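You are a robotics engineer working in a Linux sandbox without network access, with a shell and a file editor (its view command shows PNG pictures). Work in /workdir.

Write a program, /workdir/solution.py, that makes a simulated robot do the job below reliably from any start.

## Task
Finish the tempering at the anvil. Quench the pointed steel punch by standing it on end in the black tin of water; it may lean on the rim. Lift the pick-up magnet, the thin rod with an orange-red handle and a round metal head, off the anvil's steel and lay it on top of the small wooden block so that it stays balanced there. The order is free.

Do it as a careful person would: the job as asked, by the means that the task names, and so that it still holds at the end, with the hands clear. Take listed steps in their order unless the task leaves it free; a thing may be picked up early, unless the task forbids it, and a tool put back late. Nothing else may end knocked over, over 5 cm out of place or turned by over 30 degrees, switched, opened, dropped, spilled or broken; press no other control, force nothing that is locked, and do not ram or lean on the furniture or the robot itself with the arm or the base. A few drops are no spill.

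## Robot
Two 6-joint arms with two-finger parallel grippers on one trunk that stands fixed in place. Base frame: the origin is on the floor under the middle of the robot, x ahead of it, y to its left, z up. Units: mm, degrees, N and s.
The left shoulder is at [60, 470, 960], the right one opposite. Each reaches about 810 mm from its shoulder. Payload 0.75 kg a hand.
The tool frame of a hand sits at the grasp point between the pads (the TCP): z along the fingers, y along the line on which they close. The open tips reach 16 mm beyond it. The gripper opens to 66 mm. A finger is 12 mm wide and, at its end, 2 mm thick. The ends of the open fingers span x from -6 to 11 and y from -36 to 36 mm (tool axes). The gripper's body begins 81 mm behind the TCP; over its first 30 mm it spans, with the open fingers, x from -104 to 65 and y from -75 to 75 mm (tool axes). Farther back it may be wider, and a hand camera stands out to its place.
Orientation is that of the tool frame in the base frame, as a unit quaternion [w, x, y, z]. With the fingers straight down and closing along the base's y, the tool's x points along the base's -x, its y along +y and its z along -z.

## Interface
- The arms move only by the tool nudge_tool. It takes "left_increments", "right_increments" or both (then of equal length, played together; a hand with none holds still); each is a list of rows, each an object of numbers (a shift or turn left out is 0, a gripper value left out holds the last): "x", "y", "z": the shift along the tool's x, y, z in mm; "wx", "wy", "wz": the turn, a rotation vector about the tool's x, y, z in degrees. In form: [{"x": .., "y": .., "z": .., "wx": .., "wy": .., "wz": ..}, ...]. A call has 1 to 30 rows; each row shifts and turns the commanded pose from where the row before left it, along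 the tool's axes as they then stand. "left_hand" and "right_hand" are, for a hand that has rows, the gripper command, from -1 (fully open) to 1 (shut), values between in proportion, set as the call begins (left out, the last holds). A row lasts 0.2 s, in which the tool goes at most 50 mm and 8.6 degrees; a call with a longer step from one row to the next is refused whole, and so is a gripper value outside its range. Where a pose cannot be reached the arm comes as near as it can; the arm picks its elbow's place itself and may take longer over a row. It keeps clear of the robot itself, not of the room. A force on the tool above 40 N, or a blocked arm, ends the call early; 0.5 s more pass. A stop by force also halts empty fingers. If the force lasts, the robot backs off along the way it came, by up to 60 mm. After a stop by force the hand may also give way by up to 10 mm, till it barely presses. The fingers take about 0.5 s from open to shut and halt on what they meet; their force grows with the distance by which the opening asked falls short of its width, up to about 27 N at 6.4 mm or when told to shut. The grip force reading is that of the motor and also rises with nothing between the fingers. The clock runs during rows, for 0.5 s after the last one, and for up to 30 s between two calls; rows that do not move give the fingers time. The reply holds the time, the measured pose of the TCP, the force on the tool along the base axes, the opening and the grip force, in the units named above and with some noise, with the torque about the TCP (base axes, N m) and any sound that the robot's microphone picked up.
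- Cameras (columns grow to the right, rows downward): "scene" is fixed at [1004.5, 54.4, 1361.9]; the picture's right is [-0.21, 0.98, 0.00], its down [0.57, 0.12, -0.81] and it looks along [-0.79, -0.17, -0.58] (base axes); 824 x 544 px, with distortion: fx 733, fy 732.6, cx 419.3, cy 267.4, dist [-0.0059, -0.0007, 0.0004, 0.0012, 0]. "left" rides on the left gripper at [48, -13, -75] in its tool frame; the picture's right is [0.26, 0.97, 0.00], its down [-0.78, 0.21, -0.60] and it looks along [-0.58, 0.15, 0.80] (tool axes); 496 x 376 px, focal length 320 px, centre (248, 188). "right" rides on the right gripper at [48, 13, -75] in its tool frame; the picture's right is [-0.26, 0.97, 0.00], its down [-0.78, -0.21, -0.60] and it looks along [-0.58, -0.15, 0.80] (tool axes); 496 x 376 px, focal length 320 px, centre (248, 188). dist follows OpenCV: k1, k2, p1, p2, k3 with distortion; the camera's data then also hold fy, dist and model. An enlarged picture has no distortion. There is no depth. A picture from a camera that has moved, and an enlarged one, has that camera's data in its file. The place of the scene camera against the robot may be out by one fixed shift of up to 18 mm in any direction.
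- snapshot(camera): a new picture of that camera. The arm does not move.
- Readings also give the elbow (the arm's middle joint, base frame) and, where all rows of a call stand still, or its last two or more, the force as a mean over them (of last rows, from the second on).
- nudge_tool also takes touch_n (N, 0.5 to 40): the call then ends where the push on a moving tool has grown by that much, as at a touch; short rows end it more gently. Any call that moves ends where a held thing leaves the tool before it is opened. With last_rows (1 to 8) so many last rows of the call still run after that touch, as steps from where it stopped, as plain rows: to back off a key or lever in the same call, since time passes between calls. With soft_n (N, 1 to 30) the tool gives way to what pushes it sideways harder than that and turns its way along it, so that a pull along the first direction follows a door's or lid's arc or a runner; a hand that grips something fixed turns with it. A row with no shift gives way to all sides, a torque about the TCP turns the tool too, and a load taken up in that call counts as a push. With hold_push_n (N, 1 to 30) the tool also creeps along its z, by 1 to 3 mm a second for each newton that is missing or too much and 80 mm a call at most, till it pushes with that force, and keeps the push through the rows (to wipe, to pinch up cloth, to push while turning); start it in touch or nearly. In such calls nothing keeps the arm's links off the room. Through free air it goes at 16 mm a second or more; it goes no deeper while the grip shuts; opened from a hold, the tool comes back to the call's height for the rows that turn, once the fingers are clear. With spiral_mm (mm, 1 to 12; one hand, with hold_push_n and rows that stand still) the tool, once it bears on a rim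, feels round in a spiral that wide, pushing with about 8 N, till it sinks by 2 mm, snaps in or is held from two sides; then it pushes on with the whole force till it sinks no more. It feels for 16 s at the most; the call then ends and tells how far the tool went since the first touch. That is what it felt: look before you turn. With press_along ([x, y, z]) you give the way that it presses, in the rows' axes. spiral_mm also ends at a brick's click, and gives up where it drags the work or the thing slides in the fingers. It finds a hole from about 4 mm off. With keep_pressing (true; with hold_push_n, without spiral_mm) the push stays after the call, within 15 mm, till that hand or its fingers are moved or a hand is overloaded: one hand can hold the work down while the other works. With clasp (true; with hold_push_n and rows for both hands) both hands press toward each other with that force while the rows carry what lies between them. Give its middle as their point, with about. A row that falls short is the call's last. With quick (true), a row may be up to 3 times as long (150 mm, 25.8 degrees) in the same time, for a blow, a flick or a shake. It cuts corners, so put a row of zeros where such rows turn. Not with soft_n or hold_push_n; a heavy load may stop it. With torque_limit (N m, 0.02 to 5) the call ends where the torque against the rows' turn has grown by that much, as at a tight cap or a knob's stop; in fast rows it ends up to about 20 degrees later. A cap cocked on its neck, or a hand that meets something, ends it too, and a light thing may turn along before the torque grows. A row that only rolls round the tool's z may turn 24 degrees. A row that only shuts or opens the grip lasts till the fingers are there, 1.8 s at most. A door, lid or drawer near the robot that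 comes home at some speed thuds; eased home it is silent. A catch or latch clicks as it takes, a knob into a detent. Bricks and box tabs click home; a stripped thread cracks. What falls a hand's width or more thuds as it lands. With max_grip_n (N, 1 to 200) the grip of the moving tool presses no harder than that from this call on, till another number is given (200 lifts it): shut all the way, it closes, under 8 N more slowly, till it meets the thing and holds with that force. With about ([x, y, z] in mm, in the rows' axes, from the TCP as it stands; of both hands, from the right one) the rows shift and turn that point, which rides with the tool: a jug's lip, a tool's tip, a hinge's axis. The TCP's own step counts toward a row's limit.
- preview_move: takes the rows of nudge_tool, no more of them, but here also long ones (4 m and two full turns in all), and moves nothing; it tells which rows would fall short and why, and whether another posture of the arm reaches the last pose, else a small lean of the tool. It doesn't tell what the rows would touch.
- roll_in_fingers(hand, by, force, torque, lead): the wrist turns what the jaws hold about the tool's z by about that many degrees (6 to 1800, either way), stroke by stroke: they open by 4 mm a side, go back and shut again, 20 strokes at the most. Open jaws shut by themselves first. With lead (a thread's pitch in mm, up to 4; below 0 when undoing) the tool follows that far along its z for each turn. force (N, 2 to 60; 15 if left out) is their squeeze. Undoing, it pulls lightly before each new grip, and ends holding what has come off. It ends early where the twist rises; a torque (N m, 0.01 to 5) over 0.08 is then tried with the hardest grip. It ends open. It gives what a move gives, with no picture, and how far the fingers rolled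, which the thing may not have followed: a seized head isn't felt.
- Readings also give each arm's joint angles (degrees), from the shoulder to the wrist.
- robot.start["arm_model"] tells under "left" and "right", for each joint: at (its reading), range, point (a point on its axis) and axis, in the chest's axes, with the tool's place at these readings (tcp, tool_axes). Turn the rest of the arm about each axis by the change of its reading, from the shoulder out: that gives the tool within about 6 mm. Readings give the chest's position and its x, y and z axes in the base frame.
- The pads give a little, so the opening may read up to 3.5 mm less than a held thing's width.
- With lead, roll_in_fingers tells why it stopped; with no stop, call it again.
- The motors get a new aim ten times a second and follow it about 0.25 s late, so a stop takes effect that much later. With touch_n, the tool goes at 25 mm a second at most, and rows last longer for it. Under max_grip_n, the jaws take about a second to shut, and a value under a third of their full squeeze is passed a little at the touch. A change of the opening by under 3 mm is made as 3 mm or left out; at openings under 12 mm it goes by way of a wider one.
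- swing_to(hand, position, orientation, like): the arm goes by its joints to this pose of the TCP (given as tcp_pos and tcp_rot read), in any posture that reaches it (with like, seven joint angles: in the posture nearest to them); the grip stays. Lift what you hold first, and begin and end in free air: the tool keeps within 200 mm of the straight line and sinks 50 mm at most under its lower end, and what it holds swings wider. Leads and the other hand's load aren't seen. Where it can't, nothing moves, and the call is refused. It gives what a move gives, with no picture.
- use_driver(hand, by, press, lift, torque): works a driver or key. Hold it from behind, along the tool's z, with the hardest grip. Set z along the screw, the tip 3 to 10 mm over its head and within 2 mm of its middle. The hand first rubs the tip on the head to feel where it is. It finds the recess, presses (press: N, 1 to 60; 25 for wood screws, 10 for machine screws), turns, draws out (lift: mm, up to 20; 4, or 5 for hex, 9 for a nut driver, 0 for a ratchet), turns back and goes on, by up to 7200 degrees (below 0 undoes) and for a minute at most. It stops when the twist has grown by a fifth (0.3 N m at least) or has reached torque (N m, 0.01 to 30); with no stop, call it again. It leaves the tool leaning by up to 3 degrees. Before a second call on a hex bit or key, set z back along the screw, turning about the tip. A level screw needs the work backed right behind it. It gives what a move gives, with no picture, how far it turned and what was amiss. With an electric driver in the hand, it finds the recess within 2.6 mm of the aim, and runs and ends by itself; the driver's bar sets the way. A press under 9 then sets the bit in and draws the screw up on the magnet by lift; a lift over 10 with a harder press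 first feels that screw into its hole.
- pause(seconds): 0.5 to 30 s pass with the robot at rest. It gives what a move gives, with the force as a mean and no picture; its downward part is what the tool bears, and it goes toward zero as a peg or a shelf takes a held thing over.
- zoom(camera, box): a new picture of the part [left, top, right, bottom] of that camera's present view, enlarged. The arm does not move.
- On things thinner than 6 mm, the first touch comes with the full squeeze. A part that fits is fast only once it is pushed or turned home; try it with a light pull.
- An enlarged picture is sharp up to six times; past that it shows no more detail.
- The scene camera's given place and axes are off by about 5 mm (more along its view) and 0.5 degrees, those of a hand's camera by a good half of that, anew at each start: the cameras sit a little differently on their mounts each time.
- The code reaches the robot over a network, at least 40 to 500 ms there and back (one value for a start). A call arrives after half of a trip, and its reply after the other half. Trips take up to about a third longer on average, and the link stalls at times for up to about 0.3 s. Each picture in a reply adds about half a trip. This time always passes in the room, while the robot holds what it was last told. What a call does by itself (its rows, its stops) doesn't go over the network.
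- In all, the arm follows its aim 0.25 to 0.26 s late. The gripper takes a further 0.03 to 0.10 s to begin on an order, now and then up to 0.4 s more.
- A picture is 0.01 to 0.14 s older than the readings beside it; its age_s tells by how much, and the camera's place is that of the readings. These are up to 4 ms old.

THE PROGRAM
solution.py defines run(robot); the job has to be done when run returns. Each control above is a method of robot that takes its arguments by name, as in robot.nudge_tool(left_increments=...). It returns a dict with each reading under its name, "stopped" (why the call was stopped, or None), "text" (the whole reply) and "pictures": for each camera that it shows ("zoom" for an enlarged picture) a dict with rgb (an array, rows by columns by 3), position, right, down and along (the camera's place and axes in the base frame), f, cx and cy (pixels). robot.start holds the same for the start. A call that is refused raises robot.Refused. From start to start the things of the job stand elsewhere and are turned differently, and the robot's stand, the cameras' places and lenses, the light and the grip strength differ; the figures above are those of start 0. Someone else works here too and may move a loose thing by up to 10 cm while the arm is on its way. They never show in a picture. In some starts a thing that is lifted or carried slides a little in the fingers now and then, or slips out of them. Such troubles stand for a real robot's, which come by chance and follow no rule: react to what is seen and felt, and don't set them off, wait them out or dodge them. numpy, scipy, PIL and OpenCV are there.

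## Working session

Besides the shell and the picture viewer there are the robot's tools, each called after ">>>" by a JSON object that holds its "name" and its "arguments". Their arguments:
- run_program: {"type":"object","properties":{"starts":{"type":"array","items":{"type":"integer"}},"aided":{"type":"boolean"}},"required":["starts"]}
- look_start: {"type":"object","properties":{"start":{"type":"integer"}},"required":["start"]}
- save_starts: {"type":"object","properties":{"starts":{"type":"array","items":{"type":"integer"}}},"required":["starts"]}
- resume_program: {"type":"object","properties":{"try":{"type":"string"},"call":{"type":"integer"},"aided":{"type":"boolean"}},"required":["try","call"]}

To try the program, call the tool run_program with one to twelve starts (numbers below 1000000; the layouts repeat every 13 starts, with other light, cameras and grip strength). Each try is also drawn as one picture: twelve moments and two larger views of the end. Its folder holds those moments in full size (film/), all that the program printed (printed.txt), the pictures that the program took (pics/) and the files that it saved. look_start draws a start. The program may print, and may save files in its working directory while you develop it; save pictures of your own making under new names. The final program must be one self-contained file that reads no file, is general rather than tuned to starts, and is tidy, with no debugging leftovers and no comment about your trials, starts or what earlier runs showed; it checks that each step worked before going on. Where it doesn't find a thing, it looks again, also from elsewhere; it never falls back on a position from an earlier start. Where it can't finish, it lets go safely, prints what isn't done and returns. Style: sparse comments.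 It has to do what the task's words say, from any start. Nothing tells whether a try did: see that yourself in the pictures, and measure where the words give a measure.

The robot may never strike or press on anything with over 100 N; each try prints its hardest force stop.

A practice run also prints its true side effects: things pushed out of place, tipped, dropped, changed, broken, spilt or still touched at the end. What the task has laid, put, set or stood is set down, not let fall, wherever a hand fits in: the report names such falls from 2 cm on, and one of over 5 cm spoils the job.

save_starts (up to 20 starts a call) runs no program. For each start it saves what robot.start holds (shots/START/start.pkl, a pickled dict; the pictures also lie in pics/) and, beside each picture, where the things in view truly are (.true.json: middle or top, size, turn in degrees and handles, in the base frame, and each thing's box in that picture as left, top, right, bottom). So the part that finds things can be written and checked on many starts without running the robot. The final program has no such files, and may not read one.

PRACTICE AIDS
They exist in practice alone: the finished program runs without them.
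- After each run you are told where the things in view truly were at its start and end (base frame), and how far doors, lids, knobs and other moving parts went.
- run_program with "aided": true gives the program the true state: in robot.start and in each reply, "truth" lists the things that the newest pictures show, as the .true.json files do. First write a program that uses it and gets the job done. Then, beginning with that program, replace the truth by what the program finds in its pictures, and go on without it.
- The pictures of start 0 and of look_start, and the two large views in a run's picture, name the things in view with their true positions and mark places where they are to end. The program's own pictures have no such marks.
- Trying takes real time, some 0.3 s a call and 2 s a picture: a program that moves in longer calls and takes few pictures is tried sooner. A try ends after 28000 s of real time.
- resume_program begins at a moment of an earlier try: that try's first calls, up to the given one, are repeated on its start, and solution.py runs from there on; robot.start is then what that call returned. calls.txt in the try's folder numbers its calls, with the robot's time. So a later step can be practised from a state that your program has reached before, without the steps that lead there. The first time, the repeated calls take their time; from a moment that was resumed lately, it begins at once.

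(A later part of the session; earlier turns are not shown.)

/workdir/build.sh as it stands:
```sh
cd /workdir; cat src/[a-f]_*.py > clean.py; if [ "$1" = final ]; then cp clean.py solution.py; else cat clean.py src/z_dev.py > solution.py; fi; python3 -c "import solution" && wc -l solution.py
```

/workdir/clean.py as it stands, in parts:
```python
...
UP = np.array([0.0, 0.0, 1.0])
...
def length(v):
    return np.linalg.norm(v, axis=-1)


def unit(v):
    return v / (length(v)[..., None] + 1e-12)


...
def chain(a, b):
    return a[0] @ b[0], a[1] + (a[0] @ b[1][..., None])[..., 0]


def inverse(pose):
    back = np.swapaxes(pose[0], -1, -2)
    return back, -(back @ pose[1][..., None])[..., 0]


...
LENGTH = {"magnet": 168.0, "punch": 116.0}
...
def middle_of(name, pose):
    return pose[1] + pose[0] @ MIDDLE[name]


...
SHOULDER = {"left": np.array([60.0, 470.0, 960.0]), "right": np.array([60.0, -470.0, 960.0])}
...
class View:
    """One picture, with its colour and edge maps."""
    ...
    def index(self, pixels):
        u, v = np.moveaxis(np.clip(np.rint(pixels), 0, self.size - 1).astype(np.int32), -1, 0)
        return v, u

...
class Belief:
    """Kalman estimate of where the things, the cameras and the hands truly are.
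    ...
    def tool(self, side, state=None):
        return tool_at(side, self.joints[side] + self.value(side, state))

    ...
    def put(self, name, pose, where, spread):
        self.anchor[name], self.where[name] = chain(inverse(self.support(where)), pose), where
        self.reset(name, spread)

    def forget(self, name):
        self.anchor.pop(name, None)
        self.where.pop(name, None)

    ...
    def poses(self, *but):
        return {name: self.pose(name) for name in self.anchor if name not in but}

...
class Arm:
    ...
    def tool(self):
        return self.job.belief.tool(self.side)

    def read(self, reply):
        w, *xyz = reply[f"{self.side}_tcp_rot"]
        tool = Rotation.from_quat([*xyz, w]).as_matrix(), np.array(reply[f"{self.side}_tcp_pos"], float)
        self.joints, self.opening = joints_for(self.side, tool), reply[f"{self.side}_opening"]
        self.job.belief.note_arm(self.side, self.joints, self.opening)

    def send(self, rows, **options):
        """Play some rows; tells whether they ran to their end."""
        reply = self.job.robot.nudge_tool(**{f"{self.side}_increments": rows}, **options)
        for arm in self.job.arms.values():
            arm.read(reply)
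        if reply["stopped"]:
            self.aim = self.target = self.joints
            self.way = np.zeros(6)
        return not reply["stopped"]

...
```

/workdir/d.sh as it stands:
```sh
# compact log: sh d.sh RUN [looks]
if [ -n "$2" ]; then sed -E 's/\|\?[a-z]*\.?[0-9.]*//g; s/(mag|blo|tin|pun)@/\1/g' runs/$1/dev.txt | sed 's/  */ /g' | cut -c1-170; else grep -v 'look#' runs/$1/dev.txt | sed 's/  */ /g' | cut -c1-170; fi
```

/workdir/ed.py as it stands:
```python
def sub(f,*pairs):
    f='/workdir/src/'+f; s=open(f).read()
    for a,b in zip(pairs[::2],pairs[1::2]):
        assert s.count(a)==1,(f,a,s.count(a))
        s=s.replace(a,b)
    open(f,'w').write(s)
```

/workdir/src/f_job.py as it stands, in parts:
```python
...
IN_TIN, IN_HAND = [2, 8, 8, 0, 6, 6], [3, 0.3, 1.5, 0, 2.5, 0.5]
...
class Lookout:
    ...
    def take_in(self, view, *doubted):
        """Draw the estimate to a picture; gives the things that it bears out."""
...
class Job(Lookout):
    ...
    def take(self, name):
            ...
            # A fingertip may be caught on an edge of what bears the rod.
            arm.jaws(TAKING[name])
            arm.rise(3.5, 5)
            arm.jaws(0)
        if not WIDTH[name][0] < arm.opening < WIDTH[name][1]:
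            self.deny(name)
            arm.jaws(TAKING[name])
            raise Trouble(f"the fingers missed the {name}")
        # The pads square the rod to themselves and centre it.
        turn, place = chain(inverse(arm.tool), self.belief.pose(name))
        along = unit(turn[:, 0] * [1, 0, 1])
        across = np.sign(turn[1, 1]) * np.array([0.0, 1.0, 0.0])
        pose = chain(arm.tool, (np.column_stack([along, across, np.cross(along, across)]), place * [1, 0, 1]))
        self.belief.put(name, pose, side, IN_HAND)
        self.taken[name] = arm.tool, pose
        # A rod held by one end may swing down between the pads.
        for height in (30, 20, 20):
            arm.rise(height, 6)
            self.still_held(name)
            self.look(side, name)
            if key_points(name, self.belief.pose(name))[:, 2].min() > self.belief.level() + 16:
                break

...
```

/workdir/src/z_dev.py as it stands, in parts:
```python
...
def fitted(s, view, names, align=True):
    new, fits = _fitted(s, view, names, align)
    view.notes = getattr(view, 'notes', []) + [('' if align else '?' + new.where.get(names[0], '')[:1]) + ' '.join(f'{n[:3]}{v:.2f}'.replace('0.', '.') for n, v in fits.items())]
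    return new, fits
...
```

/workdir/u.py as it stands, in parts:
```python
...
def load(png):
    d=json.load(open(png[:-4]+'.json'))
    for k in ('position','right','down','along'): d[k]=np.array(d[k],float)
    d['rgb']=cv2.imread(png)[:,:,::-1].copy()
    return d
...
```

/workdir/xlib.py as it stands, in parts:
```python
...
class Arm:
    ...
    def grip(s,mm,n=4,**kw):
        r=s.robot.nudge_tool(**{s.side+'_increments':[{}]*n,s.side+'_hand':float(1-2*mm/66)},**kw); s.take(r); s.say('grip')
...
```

>>> {"name": "run_program", "arguments": {"starts": [112,113,103,125,126,127,128,129,130,131], "aided": true}}

```text
start 112: the program ran to its end; ended at 264 s after 124 calls; force stops 0; side effects: none; picture: runs/017_start112/film.png
truly, at the start (base frame, mm): stout centre punch middle [445.0, 30.0, 731.0], turned 90.0 degrees; old tin middle [452.0, 165.0, 764.0], turned 67.0 degrees; pick-up magnet middle [498.0, 39.0, 728.0], turned 6.0 degrees; timber block middle [462.0, -82.0, 750.0], turned -73.0 degrees; magnet handle middle [505.0, -17.0, 728.0], slid to 85.0 (shut 0.0, open 85.0)
truly, at the end (base frame, mm): stout centre punch middle [434.0, 152.0, 781.0], turned 22.0 degrees; old tin middle [451.0, 164.0, 764.0], turned 67.0 degrees; pick-up magnet middle [444.0, -71.0, 788.0], turned 59.0 degrees; timber block middle [465.0, -79.0, 750.0], turned -72.0 degrees; gas forge cord middle [615.0, -481.0, 820.0]
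truly, parts that move: magnet handle slides from 0 (shut) to 85 (open) mm: 85 at the start, 85 to 85 on the way, 85 at the end; magnet inner tube slides from 0 (shut) to 74 (open) mm: 74 at the start, 74 to 74 on the way, 74 at the end
the punch has moved
The magnet is in its place.
The punch is in its place.

start 113: the program ran to its end; ended at 183 s after 86 calls; force stops 0; side effects: none; picture: runs/017_start113/film.png
truly, at the start (base frame, mm): stout centre punch middle [499.0, -49.0, 731.0], turned -94.0 degrees; old tin middle [534.0, 133.0, 764.0], turned -129.0 degrees; pick-up magnet middle [548.0, -11.0, 728.0], turned 6.0 degrees; timber block middle [528.0, -246.0, 750.0], turned 173.0 degrees; magnet handle middle [555.0, -67.0, 728.0], slid to 85.0 (shut 0.0, open 85.0); gas forge plug middle [562.0, -505.0, 930.0], turned 90.0 degrees
truly, at the end (base frame, mm): stout centre punch middle [533.0, 131.0, 769.0], turned -52.0 degrees; old tin middle [534.0, 134.0, 764.0], turned -129.0 degrees; pick-up magnet middle [545.0, -226.0, 788.0], turned -39.0 degrees; timber block middle [528.0, -246.0, 750.0], turned 173.0 degrees; magnet handle middle [509.0, -270.0, 788.0], slid to 85.0 (shut 0.0, open 85.0)
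truly, parts that move: magnet handle slides from 0 (shut) to 85 (open) mm: 85 at the start, 85 to 85 on the way, 85 at the end; magnet inner tube slides from 0 (shut) to 74 (open) mm: 74 at the start, 74 to 74 on the way, 74 at the end
The magnet is in its place.
The punch is in its place.

start 103: the program ran to its end; ended at 254 s after 125 calls; force stops 0; side effects: none; picture: runs/017_start103/film.png
truly, at the start (base frame, mm): stout centre punch middle [445.0, 30.0, 731.0], turned 90.0 degrees; old tin middle [450.0, 176.0, 764.0], turned 35.0 degrees; pick-up magnet middle [498.0, 39.0, 728.0], turned 6.0 degrees; timber block middle [533.0, -125.0, 750.0], turned 164.0 degrees; magnet handle middle [505.0, -17.0, 728.0], slid to 85.0 (shut 0.0, open 85.0)
truly, at the end (base frame, mm): stout centre punch middle [434.0, 166.0, 779.0], turned 34.0 degrees; old tin middle [449.0, 176.0, 764.0], turned 35.0 degrees; pick-up magnet middle [552.0, -108.0, 788.0], turned -49.0 degrees; timber block middle [533.0, -125.0, 750.0], turned 164.0 degrees; magnet handle middle [509.0, -146.0, 788.0], slid to 85.0 (shut 0.0, open 85.0)
truly, parts that move: magnet handle slides from 0 (shut) to 85 (open) mm: 85 at the start, 85 to 85 on the way, 85 at the end; magnet inner tube slides from 0 (shut) to 74 (open) mm: 74 at the start, 74 to 74 on the way, 74 at the end
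the magnet has moved
the punch has moved
The magnet is in its place.
The punch is in its place.

start 125: the program ran to its end; ended at 236 s after 114 calls; force stops 0; side effects: none; picture: runs/017_start125/film.png
truly, at the start (base frame, mm): stout centre punch middle [445.0, 30.0, 731.0], turned 90.0 degrees; old tin middle [452.0, 165.0, 764.0], turned 67.0 degrees; pick-up magnet middle [498.0, 40.0, 728.0], turned 6.0 degrees; timber block middle [462.0, -82.0, 750.0], turned -73.0 degrees; magnet handle middle [505.0, -17.0, 728.0], slid to 85.0 (shut 0.0, open 85.0)
truly, at the end (base frame, mm): stout centre punch middle [445.0, 167.0, 769.0], turned 40.0 degrees; old tin middle [445.0, 164.0, 764.0], turned 74.0 degrees; pick-up magnet middle [446.0, -69.0, 788.0], turned 49.0 degrees; timber block middle [463.0, -82.0, 750.0], turned -72.0 degrees; gas forge cord middle [615.0, -480.0, 820.0]
truly, parts that move: magnet handle slides from 0 (shut) to 85 (open) mm: 85 at the start, 85 to 85 on the way, 85 at the end; magnet inner tube slides from 0 (shut) to 74 (open) mm: 74 at the start, 74 to 74 on the way, 74 at the end
the punch has moved
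the left arm was stopped
The magnet is in its place.
The punch is in its place.

start 126: the program ran to its end; ended at 163 s after 89 calls; force stops 0; side effects: none; picture: runs/017_start126/film.png
truly, at the start (base frame, mm): stout centre punch middle [499.0, -49.0, 731.0], turned -94.0 degrees; old tin middle [534.0, 133.0, 764.0], turned -129.0 degrees; pick-up magnet middle [548.0, -10.0, 728.0], turned 6.0 degrees; timber block middle [528.0, -245.0, 750.0], turned 173.0 degrees; magnet inner tube middle [552.0, -39.0, 728.0], slid to 74.0 (shut 0.0, open 74.0); magnet handle middle [555.0, -67.0, 728.0], slid to 85.0 (shut 0.0, open 85.0)
truly, at the end (base frame, mm): stout centre punch middle [556.0, 125.0, 781.0], turned 156.0 degrees; old tin middle [534.0, 133.0, 764.0], turned -129.0 degrees; pick-up magnet middle [547.0, -230.0, 788.0], turned -50.0 degrees; timber block middle [528.0, -245.0, 750.0], turned 173.0 degrees; magnet handle middle [503.0, -266.0, 788.0], slid to 85.0 (shut 0.0, open 85.0); magnet inner tube middle [525.0, -248.0, 788.0], slid to 74.0 (shut 0.0, open 74.0)
truly, parts that move: magnet inner tube slides from 0 (shut) to 74 (open) mm: 74 at the start, 74 to 74 on the way, 74 at the end; magnet handle slides from 0 (shut) to 85 (open) mm: 85 at the start, 85 to 85 on the way, 85 at the end
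the magnet has moved
The magnet is in its place.
The punch is in its place.

start 127: the program ran to its end; ended at 305 s after 168 calls; force stops 0; side effects: none; picture: runs/017_start127/film.png
truly, at the start (base frame, mm): stout centre punch middle [445.0, 30.0, 731.0], turned 90.0 degrees; old tin middle [482.0, 184.0, 764.0], turned 134.0 degrees; pick-up magnet middle [498.0, 39.0, 728.0], turned 6.0 degrees; timber block middle [534.0, -172.0, 750.0], turned -13.0 degrees; magnet handle middle [505.0, -17.0, 728.0], slid to 85.0 (shut 0.0, open 85.0); magnet inner tube middle [502.0, 11.0, 728.0], slid to 74.0 (shut 0.0, open 74.0); gas forge plug middle [512.0, -455.0, 930.0], turned 90.0 degrees
truly, at the end (base frame, mm): stout centre punch middle [466.0, 169.0, 781.0], turned 33.0 degrees; old tin middle [482.0, 183.0, 764.0], turned 135.0 degrees; pick-up magnet middle [534.0, -151.0, 788.0], turned 12.0 degrees; timber block middle [534.0, -172.0, 750.0], turned -13.0 degrees; gas forge plug middle [512.0, -455.0, 930.0], turned 90.0 degrees; gas forge cord middle [615.0, -481.0, 820.0]; magnet handle middle [546.0, -207.0, 788.0], slid to 85.0 (shut 0.0, open 85.0)
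truly, parts that move: magnet handle slides from 0 (shut) to 85 (open) mm: 85 at the start, 85 to 85 on the way, 85 at the end; magnet inner tube slides from 0 (shut) to 74 (open) mm: 74 at the start, 74 to 74 on the way, 74 at the end
the magnet has moved
the magnet has moved
the magnet didn't come to rest on the block
the magnet didn't come to rest on the block
the magnet has moved
the magnet has moved
the magnet has moved
The magnet is in its place.
The punch is in its place.

start 128: the program ran to its end; ended at 265 s after 128 calls; force stops 0; side effects: none; picture: runs/017_start128/film.png
truly, at the start (base frame, mm): stout centre punch middle [445.0, -70.0, 731.0], turned 90.0 degrees; old tin middle [495.0, 59.0, 764.0], turned -98.0 degrees; pick-up magnet middle [498.0, -60.0, 728.0], turned 6.0 degrees; timber block middle [492.0, -300.0, 750.0], turned 50.0 degrees; magnet handle middle [505.0, -117.0, 728.0], slid to 85.0 (shut 0.0, open 85.0)
truly, at the end (base frame, mm): stout centre punch middle [503.0, 42.0, 779.0], turned 119.0 degrees; old tin middle [495.0, 59.0, 764.0], turned -98.0 degrees; pick-up magnet middle [504.0, -277.0, 788.0], turned -21.0 degrees; timber block middle [490.0, -299.0, 750.0], turned 50.0 degrees; magnet handle middle [483.0, -330.0, 788.0], slid to 85.0 (shut 0.0, open 85.0)
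truly, parts that move: magnet handle slides from 0 (shut) to 85 (open) mm: 85 at the start, 85 to 85 on the way, 85 at the end; magnet inner tube slides from 0 (shut) to 74 (open) mm: 74 at the start, 74 to 74 on the way, 74 at the end
the right hand has no view of that place
the right hand has no view of that place
the punch can't be made out
The magnet is in its place.
The punch is in its place.

start 129: the program ran to its end; ended at 437 s after 237 calls; force stops 0; side effects: none; picture: runs/017_start129/film.png
truly, at the start (base frame, mm): stout centre punch middle [445.0, 30.0, 731.0], turned 90.0 degrees; old tin middle [450.0, 176.0, 764.0], turned 35.0 degrees; pick-up magnet middle [498.0, 40.0, 728.0], turned 6.0 degrees; timber block middle [533.0, -125.0, 750.0], turned 164.0 degrees; magnet handle middle [505.0, -17.0, 728.0], slid to 85.0 (shut 0.0, open 85.0)
truly, at the end (base frame, mm): stout centre punch middle [449.0, 176.0, 769.0], turned 8.0 degrees; old tin middle [448.0, 175.0, 764.0], turned 35.0 degrees; pick-up magnet middle [545.0, -102.0, 788.0], turned -21.0 degrees; timber block middle [533.0, -125.0, 750.0], turned 164.0 degrees
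truly, parts that move: magnet handle slides from 0 (shut) to 85 (open) mm: 85 at the start, 85 to 85 on the way, 85 at the end; magnet inner tube slides from 0 (shut) to 74 (open) mm: 74 at the start, 74 to 74 on the way, 74 at the end
the magnet didn't come to rest on the block
the magnet didn't come to rest on the block
the magnet has moved
the magnet has moved
the magnet didn't come to rest on the block
the magnet didn't come to rest on the block
the magnet didn't come to rest on the block
the magnet didn't come to rest on the block
the magnet has moved
the magnet has moved
the magnet has moved
The magnet is in its place.
The punch is in its place.

start 130: the program ran to its end; ended at 284 s after 127 calls; force stops 0; side effects: none; picture: runs/017_start130/film.png
truly, at the start (base frame, mm): stout centre punch middle [445.0, -20.0, 731.0], turned 90.0 degrees; old tin middle [478.0, 128.0, 764.0], turned -156.0 degrees; pick-up magnet middle [498.0, -11.0, 728.0], turned 6.0 degrees; timber block middle [514.0, -268.0, 750.0], turned 133.0 degrees; magnet handle middle [505.0, -67.0, 728.0], slid to 85.0 (shut 0.0, open 85.0)
truly, at the end (base frame, mm): stout centre punch middle [488.0, 114.0, 778.0], turned 130.0 degrees; old tin middle [478.0, 128.0, 764.0], turned -156.0 degrees; pick-up magnet middle [512.0, -244.0, 788.0], turned 10.0 degrees; timber block middle [514.0, -268.0, 750.0], turned 133.0 degrees; gas forge plug middle [512.0, -505.0, 930.0], turned 90.0 degrees; magnet handle middle [521.0, -300.0, 788.0], slid to 85.0 (shut 0.0, open 85.0); gas forge cord middle [615.0, -531.0, 820.0]
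truly, parts that move: magnet handle slides from 0 (shut) to 85 (open) mm: 85 at the start, 85 to 85 on the way, 85 at the end; magnet inner tube slides from 0 (shut) to 74 (open) mm: 74 at the start, 74 to 74 on the way, 74 at the end
The magnet is in its place.
The punch is in its place.

start 131: the program ran to its end; ended at 328 s after 138 calls; force stops 0; side effects: none; picture: runs/017_start131/film.png
truly, at the start (base frame, mm): stout centre punch middle [445.0, -20.0, 731.0], turned 90.0 degrees; old tin middle [441.0, 118.0, 764.0], turned -84.0 degrees; pick-up magnet middle [498.0, -11.0, 728.0], turned 6.0 degrees; timber block middle [505.0, -264.0, 750.0], turned 171.0 degrees; gas forge plug middle [512.0, -505.0, 930.0], turned 90.0 degrees; magnet handle middle [505.0, -67.0, 728.0], slid to 85.0 (shut 0.0, open 85.0); magnet inner tube middle [502.0, -39.0, 728.0], slid to 74.0 (shut 0.0, open 74.0)
truly, at the end (base frame, mm): stout centre punch middle [426.0, 104.0, 780.0], turned 42.0 degrees; old tin middle [441.0, 118.0, 764.0], turned -84.0 degrees; pick-up magnet middle [504.0, -241.0, 788.0], turned 8.0 degrees; timber block middle [505.0, -264.0, 750.0], turned 171.0 degrees; gas forge plug middle [512.0, -505.0, 930.0], turned 90.0 degrees; magnet handle middle [512.0, -298.0, 788.0], slid to 85.0 (shut 0.0, open 85.0); magnet inner tube middle [508.0, -269.0, 788.0], slid to 74.0 (shut 0.0, open 74.0); gas forge cord middle [615.0, -531.0, 820.0]
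truly, parts that move: magnet handle slides from 0 (shut) to 85 (open) mm: 85 at the start, 85 to 85 on the way, 85 at the end; magnet inner tube slides from 0 (shut) to 74 (open) mm: 74 at the start, 74 to 74 on the way, 74 at the end
the punch has moved
the punch has moved
The magnet is in its place.
The punch is in its place.
```

```bash
cd /workdir && sh d.sh 017_start127 looks | head -64
```

```text
 0 look#1 scene => bloa[9,-18,0] maga[9,-19,0] tina[8,-14,0] puna[7,-20,0] lead 0.42 0.04
 10 look#2 scene blo.91 mag.74 tin.62 pun.64 => bloa[10,-20,0] maga[10,-21,0] tina[9,-17,0] puna[7,-18,0] lead 0.84 0.10
 10 look#3 scene blo.92 mag.73 tin.63 pun.62 => bloa[10,-19,0] maga[10,-21,0] tina[9,-17,0] puna[7,-18,0] lead 1.20 0.34
 10 look#4 scene blo.92 mag.73 tin.63 pun.63 => bloa[10,-19,0] maga[10,-21,0] tina[9,-17,0] puna[9,-18,0] lead 1.59 0.80
 10 grip magnet right s=83 a=24 r=-10 flip=False lee 6
 22 look#5 right mag.47 tin.69 pun.74 => bloa[9,-18,0] maga[9,-20,0] tina[8,-16,0] puna[8,-17,0] lead 1.79 0.80
 22 look#6 scene blo.92 mag.64 tin.63 pun.69 => bloa[9,-18,0] maga[9,-20,0] tina[8,-16,0] puna[8,-17,0] lead 2.04 1.18
 28 sink 32 False at [-0.5 0.1 31.6] rot 0.4 Fmax 23
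 28 look#7 right mag.56 tin.61 pun.76 => bloa[8,-17,0] maga[9,-19,0] tina[8,-16,0] puna[8,-16,0] lead 2.41 1.18
 28 look#8 scene blo.92 mag.55 tin.62 pun.64 => bloa[8,-17,0] maga[8,-19,0] tina[7,-16,0] puna[8,-16,0] lead 2.66 1.18
 33 sink 20 False at [-0.2 0.9 21.1] rot 0.3 Fmax 10
 38 sink -1.0 True at [2.7 3.5 0.5] rot 0.9 Fmax 24
 41 shut 13.9
 44 look#9 right mag.59 tin.51 pun.86 => bloa[8,-17,0] magr[6,7,-4] tina[8,-15,0] puna[7,-16,0] lead 0.00 1.18
 44 place magnet block [ 542. -189. 788.] h=80 lean 90
 53 look#10 right blo.02 mag.65|mag.64 => bloa[8,-17,0] magr[6,7,-2] tina[8,-15,0] puna[7,-16,0] lead 0.00 1.18
 53 look#11 scene blo.91 mag.12 pun.85|blo.91 pun.85 => bloa[8,-17,0] magr[6,7,-2] tina[8,-15,0] puna[7,-16,0] lead 0.00 1.18
 58 sink 18 False at [-0.4 -2. 17.7] rot 0.6 Fmax 21
 63 sink -8 True at [ 2.7 0.9 -2.5] rot 0.9 Fmax 16
 65 look#12 right blo.09 mag.64|mag.65 => bloa[8,-17,0] magr[9,17,-27] tina[8,-15,0] puna[7,-16,0] lead 0.00 1.18
 65 look#13 scene blo.92 mag.05 pun.84|blo.92 pun.84 => bloa[8,-17,0] magr[9,17,-27] tina[8,-15,0] puna[7,-16,0] lead 0.00 1.18
 65 TROUBLE the magnet has moved
 65 place magnet block [ 542. -189. 788.] h=80 lean 90
 71 TEXT ['the right forearm leant on something, up to 4 N']
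 71 look#14 right mag.53 pun.76 => bloa[8,-15,0] magr[11,26,1] tina[8,-14,0] puna[7,-14,0] lead 0.00 1.34
 71 look#15 scene blo.93 mag.14 pun.84|blo.93 pun.84 => bloa[7,-15,0] magr[11,26,1] tina[8,-13,0] puna[7,-14,0] lead 0.00 1.34
 71 TROUBLE the magnet has moved
 71 place magnet block [ 541. -187. 787.] h=70 lean 90
 75 look#16 right mag.64 pun.77 => bloa[6,-14,0] magr[17,21,-7] tina[8,-12,0] puna[7,-12,0] lead 0.00 1.34
 75 look#17 scene blo.93 mag.17 pun.84|blo.92 pun.84 => bloa[6,-14,0] magr[17,21,-7] tina[8,-12,0] puna[7,-12,0] lead 0.00 1.34
 79 sink 18 False at [-1.5 -1.3 14.6] rot 0.5 Fmax 18
 86 sink -8 False at [ 2.3 0. -9. ] rot 0.7 Fmax 9
 88 look#18 right blo.56 mag.72 => bloa[4,-12,0] magr[16,21,-8] tina[8,-10,1] puna[6,-10,0] lead 0.00 1.34
 88 look#19 scene blo.93 mag.14 pun.84|blo.93 pun.84 => bloa[4,-11,0] magr[16,21,-9] tina[7,-10,1] puna[6,-10,0] lead 0.00 1.34
 88 TROUBLE the magnet didn't come to rest on the block
 93 place magnet block [ 538. -183. 788.] h=50 lean 90
 95 look#20 right blo.82 mag.66 => bloa[4,-11,0] magr[27,15,-8] tina[7,-10,0] puna[5,-10,0] lead 0.00 1.34
 95 look#21 scene blo.91 mag.17 pun.85|blo.91 pun.85 => bloa[4,-11,0] magr[27,15,-8] tina[7,-10,0] puna[5,-10,0] lead 0.00 1.34
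 99 sink 18 False at [-0. 1.2 19.4] rot 0.6 Fmax 17
 105 sink -8 False at [ 0.6 1. -8.7] rot 0.4 Fmax 6
 106 look#22 right blo.63 mag.75 => bloa[3,-11,0] magr[26,14,-8] tina[7,-10,0] puna[5,-10,0] lead 0.00 1.34
 106 look#23 scene blo.93 mag.09 pun.85|blo.93 pun.85 => bloa[4,-11,0] magr[26,14,-8] tina[7,-10,0] puna[5,-10,0] lead 0.00 1.34
 106 TROUBLE the magnet didn't come to rest on the block
 106 place magnet block [ 538. -183. 788.] h=100 lean 90
 113 look#24 right blo.70 mag.67 tin.58 => bloa[2,-12,0] magr[-3,23,-10] tina[6,-9,1] puna[4,-10,-1] lead 0.00 1.34
 113 look#25 scene blo.87 mag.14 pun.84|blo.85 pun.85 => bloa[2,-11,0] magr[2,-7,3] tina[7,-9,1] puna[4,-9,-1] lead 0.00 1.34
 113 TROUBLE the magnet has moved
 113 place magnet block [ 536. -183. 787.] h=80 lean 90
 117 look#26 right blo.82 mag.42|blo.77 => bloa[2,-11,0] magr[8,18,-8] tina[7,-9,1] puna[4,-9,-1] lead 0.00 1.34
 117 look#27 scene blo.89 mag.16 pun.84|blo.89 pun.84 => bloa[2,-11,0] magr[8,18,-8] tina[7,-9,1] puna[4,-9,-1] lead 0.00 1.34
 117 TROUBLE the magnet has moved
 117 place magnet block [ 536. -183. 787.] h=90 lean 90
 122 look#28 right mag.67 => bloa[2,-11,0] magr[2,20,-1] tina[7,-9,1] puna[4,-9,-1] lead 0.00 1.34
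 122 look#29 scene blo.88 mag.18 pun.84|blo.87 pun.84 => bloa[1,-11,0] magr[1,-7,5] tina[6,-9,1] puna[4,-9,-1] lead 0.00 1.34
 122 TROUBLE the magnet has moved
 122 place magnet block [ 535. -183. 787.] h=100 lean 90
 126 look#30 right blo.82 mag.39 tin.60|blo.82 tin.60 => bloa[2,-11,-1] magr[-2,17,-8] tina[6,-9,1] puna[4,-9,-1] lead 0.00 1.34
 126 look#31 scene blo.87 mag.17 pun.85|blo.86 pun.85 => bloa[1,-11,-1] magr[2,-10,4] tina[6,-9,1] puna[4,-9,-1] lead 0.00 1.34
 131 sink 18 False at [ 0. 0.2 16. ] rot 0.4 Fmax 21
 134 sink -8 True at [2.3 2.3 3. ] rot 1.1 Fmax 12
 136 look#32 right blo.73 mag.54 tin.65 => bloa[2,-11,-1] magr[-2,9,-19] tina[6,-10,1] puna[4,-9,-1] lead 0.00 1.34
 136 look#33 scene blo.81 mag.06 pun.85|blo.82 pun.84 => bloa[2,-11,0] magr[2,-13,2] tina[6,-10,1] puna[4,-9,-1] lead 0.00 1.34
 144 look#34 right blo.93 mag.54 tin.52 => bloa[1,-10,0] magb[1,-13,-1] tina[5,-9,1] puna[3,-9,-1] lead 0.00 1.34
 144 look#35 scene blo.92 mag.74 pun.84 => bloa[1,-10,0] magb[1,-13,0] tina[5,-9,1] puna[2,-9,-1] lead 0.00 1.34
```

```bash
cd /workdir && sh d.sh 017_start129 | head -60; cat t_log.py; cat t_swing.py
```

```text
 9 grip magnet right s=84 a=18 r=-10 flip=False lee 6
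 30 sink 32 False at [-0.9 -1.9 29.1] rot 0.4 Fmax 24
 36 sink 20 False at [ 1.2 -0.9 17.8] rot 0.2 Fmax 17
 42 sink -1.0 True at [ 1.4 1.7 -0.8] rot 0.6 Fmax 20
 45 shut 14.1
 56 place magnet block [ 528. -127. 788.] h=60 lean 90
 68 sink 18 False at [-1.9 -0.7 16.5] rot 0.4 Fmax 19
 74 sink -8 False at [ 0.4 0.9 -8.5] rot 0.1 Fmax 7
 75 TROUBLE the magnet didn't come to rest on the block
 80 place magnet block [ 528. -125. 787.] h=40 lean 90
 87 sink 18 False at [-0.6 2.2 20.2] rot 0.5 Fmax 19
 92 sink -8 False at [-1.4 -2.2 -8.6] rot 0.6 Fmax 12
 94 TROUBLE the magnet didn't come to rest on the block
 94 place magnet block [ 529. -126. 787.] h=20 lean 90
 107 sink 18 False at [ 0.5 0.5 19.1] rot 0.4 Fmax 9
 113 sink -8 False at [ 0.5 -0.4 -8.2] rot 0.7 Fmax 6
 114 TROUBLE the magnet has moved
 114 place magnet block [ 529. -126. 787.] h=20 lean 90
 120 TROUBLE the magnet has moved
 120 place magnet block [ 529. -126. 787.] h=0 lean 90
 130 sink 18 False at [ 0.1 -1.2 17.4] rot 0.5 Fmax 16
 137 sink -8 False at [ -0.5 -1.3 -12.8] rot 0.3 Fmax 8
 138 TROUBLE the magnet didn't come to rest on the block
 144 place magnet block [ 529. -126. 787.] h=30 lean 90
 151 sink 18 False at [-0.3 -0.8 17.9] rot 0.6 Fmax 20
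 157 sink -8 False at [ 0.5 1.1 -9.5] rot 0.2 Fmax 6
 159 TROUBLE the magnet didn't come to rest on the block
 164 place magnet block [ 529. -126. 787.] h=80 lean 90
 173 sink 18 False at [ 0.5 -1.8 17. ] rot 0.1 Fmax 17
 180 sink -8 False at [ 0.3 0.9 -9.9] rot 0.2 Fmax 7
 181 TROUBLE the magnet didn't come to rest on the block
 186 place magnet block [ 529. -126. 787.] h=50 lean 90
 194 sink 18 False at [ 0.4 0.5 21.2] rot 0.6 Fmax 19
 200 sink -8 False at [-0.8 0.6 -9.3] rot 0.1 Fmax 11
 201 TROUBLE the magnet didn't come to rest on the block
 207 place magnet block [ 529. -126. 787.] h=30 lean 90
 214 sink 18 False at [-0.3 0.5 18.9] rot 0.2 Fmax 19
 219 sink -8 False at [-2.2 -0.8 -8.4] rot 0.6 Fmax 12
 220 TROUBLE the magnet has moved
 225 place magnet block [ 529. -126. 787.] h=40 lean 90
 228 TROUBLE the magnet has moved
 228 place magnet block [ 529. -126. 787.] h=50 lean 90
 240 sink 18 False at [-2.4 -2.4 9.8] rot 0.7 Fmax 22
 245 sink -8 True at [1.7 1.4 2.3] rot 1.1 Fmax 15
 246 TROUBLE the magnet has moved
 246 place magnet block [ 529. -125. 788.] h=70 lean 90
 256 sink 18 False at [ 0.5 0.7 17.5] rot 0.3 Fmax 18
 262 sink -8 True at [2.7 2. 1. ] rot 1.2 Fmax 11
 272 grip punch right s=54 a=18 r=-5 flip=False lee 8
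 293 sink 32 False at [-2.2 1.2 32.5] rot 0.4 Fmax 26
 298 sink 20 False at [-3.1 1.2 17.9] rot 0.7 Fmax 24
 301 sink 2.5 False at [0.2 0.9 1.7] rot 0.1 Fmax 25
 304 shut 21.8
 307 place punch anvil [484. -8. 731.] h=0 lean 90
 321 sink 18 False at [ 0.7 -2.4 19.1] rot 0.4 Fmax 20
 326 sink -8 True at [3.8 1.9 0.7] rot 0.6 Fmax 25
 337 grip punch left s=25 a=42 r=-0 flip=True lee 6
 370 sink 32 False at [ 1.4 -0.3 32.8] rot 0.2 Fmax 25
 377 sink 20 False at [ 1.5 -1.2 22.8] rot 0.4 Fmax 17
 380 sink 2.5 False at [1.9 0.3 0.8] rot 0.4 Fmax 23
import sys,pickle
exec(open('clean.py').read())
np.set_printoptions(precision=0,suppress=True,linewidth=200)
log=pickle.load(open(f'runs/{sys.argv[1]}/log.pkl','rb')); a,b=map(float,sys.argv[2:4])
for i,(n,kw,r) in enumerate(log):
    if a<=r.get('t',-1)<=b:
        s=next((d for d in SHOULDER if d+'_increments' in kw),None)
        T={t['name']:np.array(t['centre']) for t in r.get('truth') or []}
        print(i,'%.1f'%r['t'],n,(s,len(kw[s+'_increments']),np.array(r[s+'_tcp_pos']),np.array(r[s+'_contact_force']),r[s+'_opening']) if s else kw.get('camera'),{k[-5:]:v for k,v in T.items() if k in('old tin','stout centre punch','magnet handle')} or '', r.get('stopped') or '')
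import sys,pickle,glob
exec(open('clean.py').read())
np.set_printoptions(precision=0,suppress=True,linewidth=200)
for d in sorted(sum([glob.glob(f'runs/{p}*') for p in sys.argv[1:]],[])):
    views=pickle.load(open(d+'/views.pkl','rb')); out=d[5:]; prev=None
    for k,cam,pose,P,st in views:
        b=Belief(); b.__dict__.update(st); w=b.where.get('punch')
        if w in SHOULDER:
            g=chain(inverse(b.pose('punch')),b.tool(w)); a=np.degrees(np.arcsin(g[0][0,2])); s=f' {g[1][0]:.0f}/{a:.0f}'
            if prev is None: out+=' | '
            if s!=prev: out+=s
            prev=s
        else: prev=None
    print(out,' plan:',[' '.join(l.split()[4:6]) for l in open(d+'/dev.txt') if 'grip punch' in l][:4])
```

```bash
cd /workdir && sh d.sh 017_start129 looks | head -34; grep 'look#9 \|look#10 \|look#11 ' runs/017_start127/dev.txt | cut -c1-250; cat ov.py; python3 ov.py 017_start127 7 9 10 11
```

```text
 0 look#1 scene => bloa[-9,-6,0] maga[-9,-8,0] tina[-12,-5,0] puna[-11,-7,0] lead 0.19 0.15
 9 look#2 scene blo.82 mag.75 tin.63 pun.63 => bloa[-9,-7,0] maga[-10,-9,0] tina[-11,-7,0] puna[-11,-7,0] lead 0.38 0.41
 9 look#3 scene blo.83 mag.75 tin.64 pun.63 => bloa[-9,-7,0] maga[-9,-9,0] tina[-11,-7,0] puna[-10,-7,0] lead 0.65 0.79
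 9 look#4 scene blo.91 mag.74 tin.56 pun.65 => bloa[-9,-6,0] maga[-9,-9,0] tina[-11,-7,0] puna[-10,-7,0] lead 0.93 1.16
 9 grip magnet right s=84 a=18 r=-10 flip=False lee 6
 22 look#5 right mag.51 tin.62 pun.58 => bloa[-5,-3,0] maga[-6,-5,0] tina[-7,-3,0] puna[-7,-3,0] lead 1.14 1.16
 22 look#6 scene blo.83 mag.75 tin.65 pun.73 => bloa[-6,-3,0] maga[-6,-5,0] tina[-7,-3,0] puna[-7,-3,0] lead 1.40 1.16
 30 sink 32 False at [-0.9 -1.9 29.1] rot 0.4 Fmax 24
 30 look#7 right mag.57 pun.65 => bloa[-5,-3,0] maga[-6,-5,0] tina[-7,-3,0] puna[-7,-3,0] lead 1.71 1.16
 30 look#8 scene blo.83 mag.79 tin.68 => bloa[-5,-3,0] maga[-6,-6,0] tina[-7,-3,1] puna[-7,-3,0] lead 1.84 1.16
 36 sink 20 False at [ 1.2 -0.9 17.8] rot 0.2 Fmax 17
 42 sink -1.0 True at [ 1.4 1.7 -0.8] rot 0.6 Fmax 20
 45 shut 14.1
 49 look#9 right mag.46 pun.44|mag.54 => bloa[-5,-2,0] magr[-6,24,-10] tina[-7,-3,1] puna[-6,-2,0] lead 0.00 1.16
 53 look#10 right mag.61 tin.51 pun.73 => bloa[-5,-2,0] magr[-6,35,-18] tina[-6,-3,1] puna[-6,-2,0] lead 0.00 1.16
 56 look#11 right mag.65 tin.47 pun.62 => bloa[-5,-2,0] magr[-5,34,-17] tina[-6,-3,0] puna[-6,-2,0] lead 0.00 1.16
 56 place magnet block [ 528. -127. 788.] h=60 lean 90
 63 look#12 right blo.86 mag.65 pun.63 => bloa[-5,0,0] magr[16,31,-10] tina[-6,-1,0] puna[-6,0,0] lead 0.00 1.16
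 63 look#13 scene blo.69 mag.07 pun.67|blo.69 pun.67 => bloa[-5,0,-1] magr[16,31,-10] tina[-5,-1,0] puna[-6,0,-1] lead 0.00 1.50
 68 sink 18 False at [-1.9 -0.7 16.5] rot 0.4 Fmax 19
 74 sink -8 False at [ 0.4 0.9 -8.5] rot 0.1 Fmax 7
 75 look#14 right blo.78 mag.74 => bloa[-5,0,0] magr[14,30,-10] tina[-5,-1,0] puna[-6,0,-1] lead 0.00 1.50
 75 look#15 scene blo.77 mag.05 pun.69|blo.77 pun.69 => bloa[-5,0,0] magr[14,30,-10] tina[-6,-1,0] puna[-6,0,-1] lead 0.00 1.50
 75 TROUBLE the magnet didn't come to rest on the block
 80 place magnet block [ 528. -125. 787.] h=40 lean 90
 82 look#16 right blo.83 mag.62 => bloa[-4,0,0] magr[24,22,-11] tina[-6,-1,0] puna[-6,0,-1] lead 0.00 1.50
 82 look#17 scene blo.72 mag.06 pun.67|blo.70 pun.67 => bloa[-5,-1,0] magr[24,22,-11] tina[-6,-1,0] puna[-6,0,0] lead 0.00 1.86
 87 sink 18 False at [-0.6 2.2 20.2] rot 0.5 Fmax 19
 92 sink -8 False at [-1.4 -2.2 -8.6] rot 0.6 Fmax 12
 94 look#18 right blo.78 mag.73 => bloa[-5,0,0] magr[24,22,-12] tina[-6,-1,0] puna[-6,0,-1] lead 0.00 1.86
 94 look#19 scene blo.75 mag.06 pun.70|blo.75 pun.70 => bloa[-4,-1,0] magr[23,22,-13] tina[-6,-1,0] puna[-6,-1,-1] lead 0.00 1.86
 94 TROUBLE the magnet didn't come to rest on the block
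 94 place magnet block [ 529. -126. 787.] h=20 lean 90
 103 look#20 right blo.87 mag.64 => bloa[-4,-1,-1] magr[31,10,-12] tina[-6,-1,0] puna[-6,-1,-1] lead 0.00 1.86
   44 look#9 right mag.59 tin.51 pun.86|?rmag.60|?rmag.37|?rmag.29|?rmag.32|?apun.86|?apun.86 => blo@a[8,-17,0] mag@r[6,7,-4] tin@a[8,-15,0] pun@a[7,-16,0] lead 0.00 1.18
   53 look#10 right blo.02 mag.65|mag.64|?rmag.64|?rmag.47|?rmag.57|?rmag.36 => blo@a[8,-17,0] mag@r[6,7,-2] tin@a[8,-15,0] pun@a[7,-16,0] lead 0.00 1.18
   53 look#11 scene blo.91 mag.12 pun.85|blo.91 pun.85|?ablo.91|?ablo.30|?r|?rmag.34|?rmag.41|?rmag.15|?apun.85|?apun.66 => blo@a[8,-17,0] mag@r[6,7,-2] tin@a[8,-15,0] pun@a[7,-16,0] lead 0.00 1.18
# overlay beliefs on a run's pictures: python3 ov.py RUN k1 k2 ... -> v/ov.png
import sys,pickle
exec(open('clean.py').read())
run=sys.argv[1]; log=pickle.load(open(f'runs/{run}/log.pkl','rb')); views=pickle.load(open(f'runs/{run}/views.pkl','rb'))
pics=[r['pictures'] for _,_,r in log if r['pictures']]
out=[]
for k in map(int,sys.argv[2:]):
    kk,cam,pose,P,b=next(v for v in views if v[0]==k); p=pics[k-1]; p=p.get('zoom') or p[cam]
    v=View(cam,p); v.pose=pose; img=np.ascontiguousarray(p['rgb'][...,::-1]).copy(); s=640/img.shape[1]; img=cv2.resize(img,None,fx=s,fy=s,interpolation=cv2.INTER_CUBIC if s>1 else cv2.INTER_AREA)
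    for n,ps in P.items():
        if v.depth(middle_of(n,ps))<30: continue
        for u in v.project(carry(ps,v.outline(n,ps)[0]))[::2]: cv2.circle(img,tuple(((u+.5)*s).astype(int).tolist()),1,(0,255,0),-1)
    cv2.putText(img,f'#{k} {cam}',(5,18),0,.6,(0,255,255),2); out.append(np.pad(img,((0,max(0,486-len(img))),(0,0),(0,0)))[:486])
if len(out)%2 and len(out)>1: out.append(0*out[0])
cv2.imwrite('v/ov.png',out[0] if len(out)==1 else np.vstack([np.hstack(out[i:i+2]) for i in range(0,len(out),2)]))
```

View /workdir/v/ov.png

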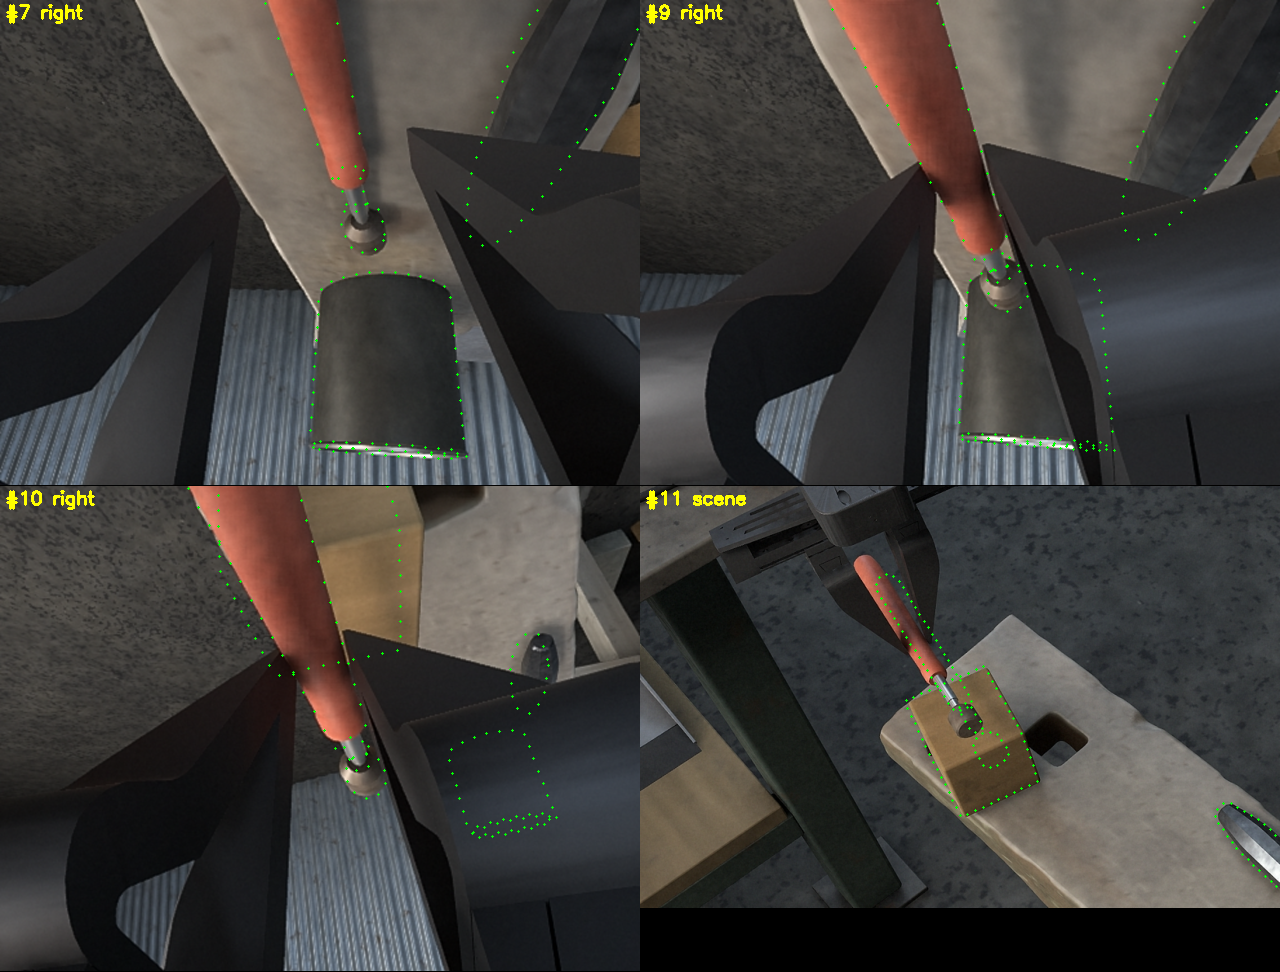

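```bash
cd /workdir && python3 - <<'E'
from ed import sub
sub('f_job.py', """        # The pads square the rod to themselves and centre it.
        turn, place = chain(inverse(arm.tool), self.belief.pose(name))
        along = unit(turn[:, 0] * [1, 0, 1])
        across = np.sign(turn[1, 1]) * np.array([0.0, 1.0, 0.0])
        pose = chain(arm.tool, (np.column_stack([along, across, np.cross(along, across)]), place * [1, 0, 1]))
        self.belief.put(name, pose, side, IN_HAND)
        self.taken[name] = arm.tool, pose
""", """        self.belief.grip(name, side, IN_HAND)
        self.taken[name] = arm.tool, self.belief.pose(name)
""")
sub('c_belief.py', """    def forget(self, name):""", """    def grip(self, name, side, spread):
        \"\"\"The pads square a rod to themselves and centre it.\"\"\"
        turn, place = chain(inverse(self.tool(side)), self.pose(name))
        along, across = unit(turn[:, 0] * [1, 0, 1]), np.sign(turn[1, 1]) * np.array([0.0, 1.0, 0.0])
        held = np.column_stack([along, across, np.cross(along, across)]), place * [1, 0, 1]
        self.put(name, chain(self.tool(side), held), side, spread)

    def forget(self, name):""")
E
sh build.sh
cat > t_hand.py <<'E'
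# replay the in-hand phases of runs through the present perception: python3 t_hand.py [-v] RUNPREFIX...
import sys,pickle,glob,os
os.environ['OMP_NUM_THREADS']='1'
exec(open('clean.py').read())
from multiprocessing import Pool
cv2.setNumThreads(1)
def true_mid(T,name):
    T={t['name']:t for t in T or []}
    try:
        if name=='magnet':
            if 'magnet handle' in T: return np.array(T['magnet handle']['centre'])+37.5*unit(np.array(T['magnet handle']['axis']))
            return None
        if name=='punch': return np.array(T['stout centre punch']['centre'])
        return np.array(T[{'tin':'old tin','block':'timber block'}[name]]['centre'])-UP*{'tin':44,'block':30}[name]
    except KeyError: return None
def mid(n,p): return p[1]+58*p[0][:,0] if n=='punch' else middle_of(n,p)
V='-v' in sys.argv
_f=Belief.fitted
def fitted(s,view,names,align=True):
    new,fits=_f(s,view,names,align); view.notes=getattr(view,'notes',[])+[' '.join(f'{n[:3]}{v:.2f}'.replace('0.','.') for n,v in fits.items())]; return new,fits
Belief.fitted=fitted
def one(d):
    log=pickle.load(open(d+'/log.pkl','rb')); views=pickle.load(open(d+'/views.pkl','rb'))
    class R: start=log[0][2]
    idx=[i for i,(n,kw,r) in enumerate(log) if r['pictures']]; out=[]; fixed={}
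    for n in('tin','block'):
        fixed[n]=next(t for _,_,r in log if (t:=true_mid(r.get('truth'),n)) is not None)
    for a,(k,cam,pose,P,st) in enumerate(views[:-1]):
        nx=views[a+1][4]['where']
        for name in LENGTH:
            if st['where'].get(name) not in SHOULDER and nx.get(name) in SHOULDER:
                side=nx[name]; job=Job(R); job.belief.__dict__.update(copy.deepcopy(st))
                for n in st['where']: job.seen_by[n]={'scene'}
                job.lead={n:1. for n in LENGTH}
                b=a+1
                while b<len(views) and views[b][4]['where'].get(name)==side: b+=1
                shut=max(i for i in range(idx[k-1],idx[views[a+1][0]-1]) if log[i][1].get(side+'_hand')==1)
                s=f'{d[5:]} {name[:3]}:'; old=''
                for i in range(idx[k-1]+1,idx[views[b-1][0]-1]+1):
                    n,kw,r=log[i]
                    if n=='nudge_tool':
                        for arm in job.arms.values(): arm.read(r)
                        if i==shut: job.belief.grip(name,side,IN_HAND); job.taken[name]=job.belief.tool(side),job.belief.pose(name)
                    elif r['pictures']:
                        c=kw['camera']; v=View(c,r['pictures'].get('zoom') or r['pictures'][c]); good=job.take_in(v,name)
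                        t=true_mid(r.get('truth'),name); kk=idx.index(i)+1
                        def err(P):
                            if t is None or name not in P: return '?'
                            e=mid(name,P[name])-t-np.mean([P[n][1]-fixed[n] for n in fixed if n in P],0)*[1,1,0]; return '%.0f'%length(e)
                        s+=f" {c[0] if c!=side else 'h'}{err(job.belief.poses())}{'' if name in good else '!'}"
                        old+=' '+err(next(x[3] for x in views if x[0]==kk))
                        if V:
                            g=chain(inverse(job.belief.pose(name)),job.belief.tool(side))
                            print(kk,c,'|'.join(v.notes),err(job.belief.poses()),'s=%.0f d=%.0f a=%.0f'%(g[1][0],g[1][2],np.degrees(np.arcsin(g[0][0,2]))),np.sqrt(np.diag(job.belief.cov)[job.belief.slot[name]]).round(1))
                out.append(s+('   was'+old if '-o' in sys.argv else ''))
    return '\n'.join(out)
ds=sorted(sum([glob.glob(f'runs/{p}*') for p in sys.argv[1:] if p[0]!='-'],[]))
if V:
    for d in ds: print(one(d))
else:
    with Pool(2) as p:
        for s in p.imap(one,ds): print(s,flush=True)
E
time python3 t_hand.py 017 > v/hand_old.txt; cat v/hand_old.txt
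```

```text
1489 solution.py
017_start103 mag: h2 h15 s3 h5 s3 h5 s4
017_start103 pun: h1 h0 s0 h3 s1
017_start103 pun: h4 h5 s3 h2 s2!
017_start112 mag: h10 h8 s2 h2 s1
017_start112 pun: h2 h4 s7 h10 s9 h8 s4
017_start112 pun: h3 h3 h3 s3 h2 s2!
017_start113 mag: h3 h4 s3! h4 s3!
017_start113 pun: h3 h1 h1 h3 s2 h3 s3!
017_start125 mag: h3 h3 s4 h3 s2
017_start125 pun: h4 h2 s1 h2 s2
017_start125 pun: h1 h2 s2 h4 s4!
017_start126 mag: h23 h19 s3 h1 s2 h2 s2
017_start126 pun: h1 h1 h2 s3 h2 s2!
017_start127 mag: h24 h24 s24! h43 s43! h40 s40! h36 s36! h34 s34! h34 s34! h34 s34! h35 s5 h30 s30! h30 s6 h29 s4 h28 s3
017_start127 pun: h2 h2 s1 h2 s4
017_start127 pun: h2 h8 s7! r8 h3 s3!
017_start128 mag: h4 h5 s5! h5 s5!
017_start128 pun: h1 h3 s2 h3 s2
017_start128 pun: h1 h2 s2 h2 s2!
017_start129 mag: h29 h42 h40 h39 s39! h37 s37! h38 s39! h39 s39! h39 s39! h48 s49! h43 s44! h42 s41! h40 s40! h41 s41! h38 s38! h36 s36! h35 s36! h35 s35! h35 s35! h35 s35! h32 s4 h30 s4 h25 s3 h25 s3 h26 s3 h25 s2
017_start129 pun: h1 h3 s0 h2 s1
017_start129 pun: h1 h2 s2 h3 s3!
017_start130 mag: h3 h5 s3 h22 s3
017_start130 pun: h2 h2 s2! h2 s2!
017_start130 pun: h1 h4 s4 h3 s3!
017_start131 mag: h1 h3 s4 h4 s4
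017_start131 pun: h1 h3 s3 h2 s9 h5 s2 h3 s2 h2 s2
017_start131 pun: h1 h4 s4! r3 h2 s2!
real	1m27.915s
user	2m39.415s
sys	0m1.965s
```

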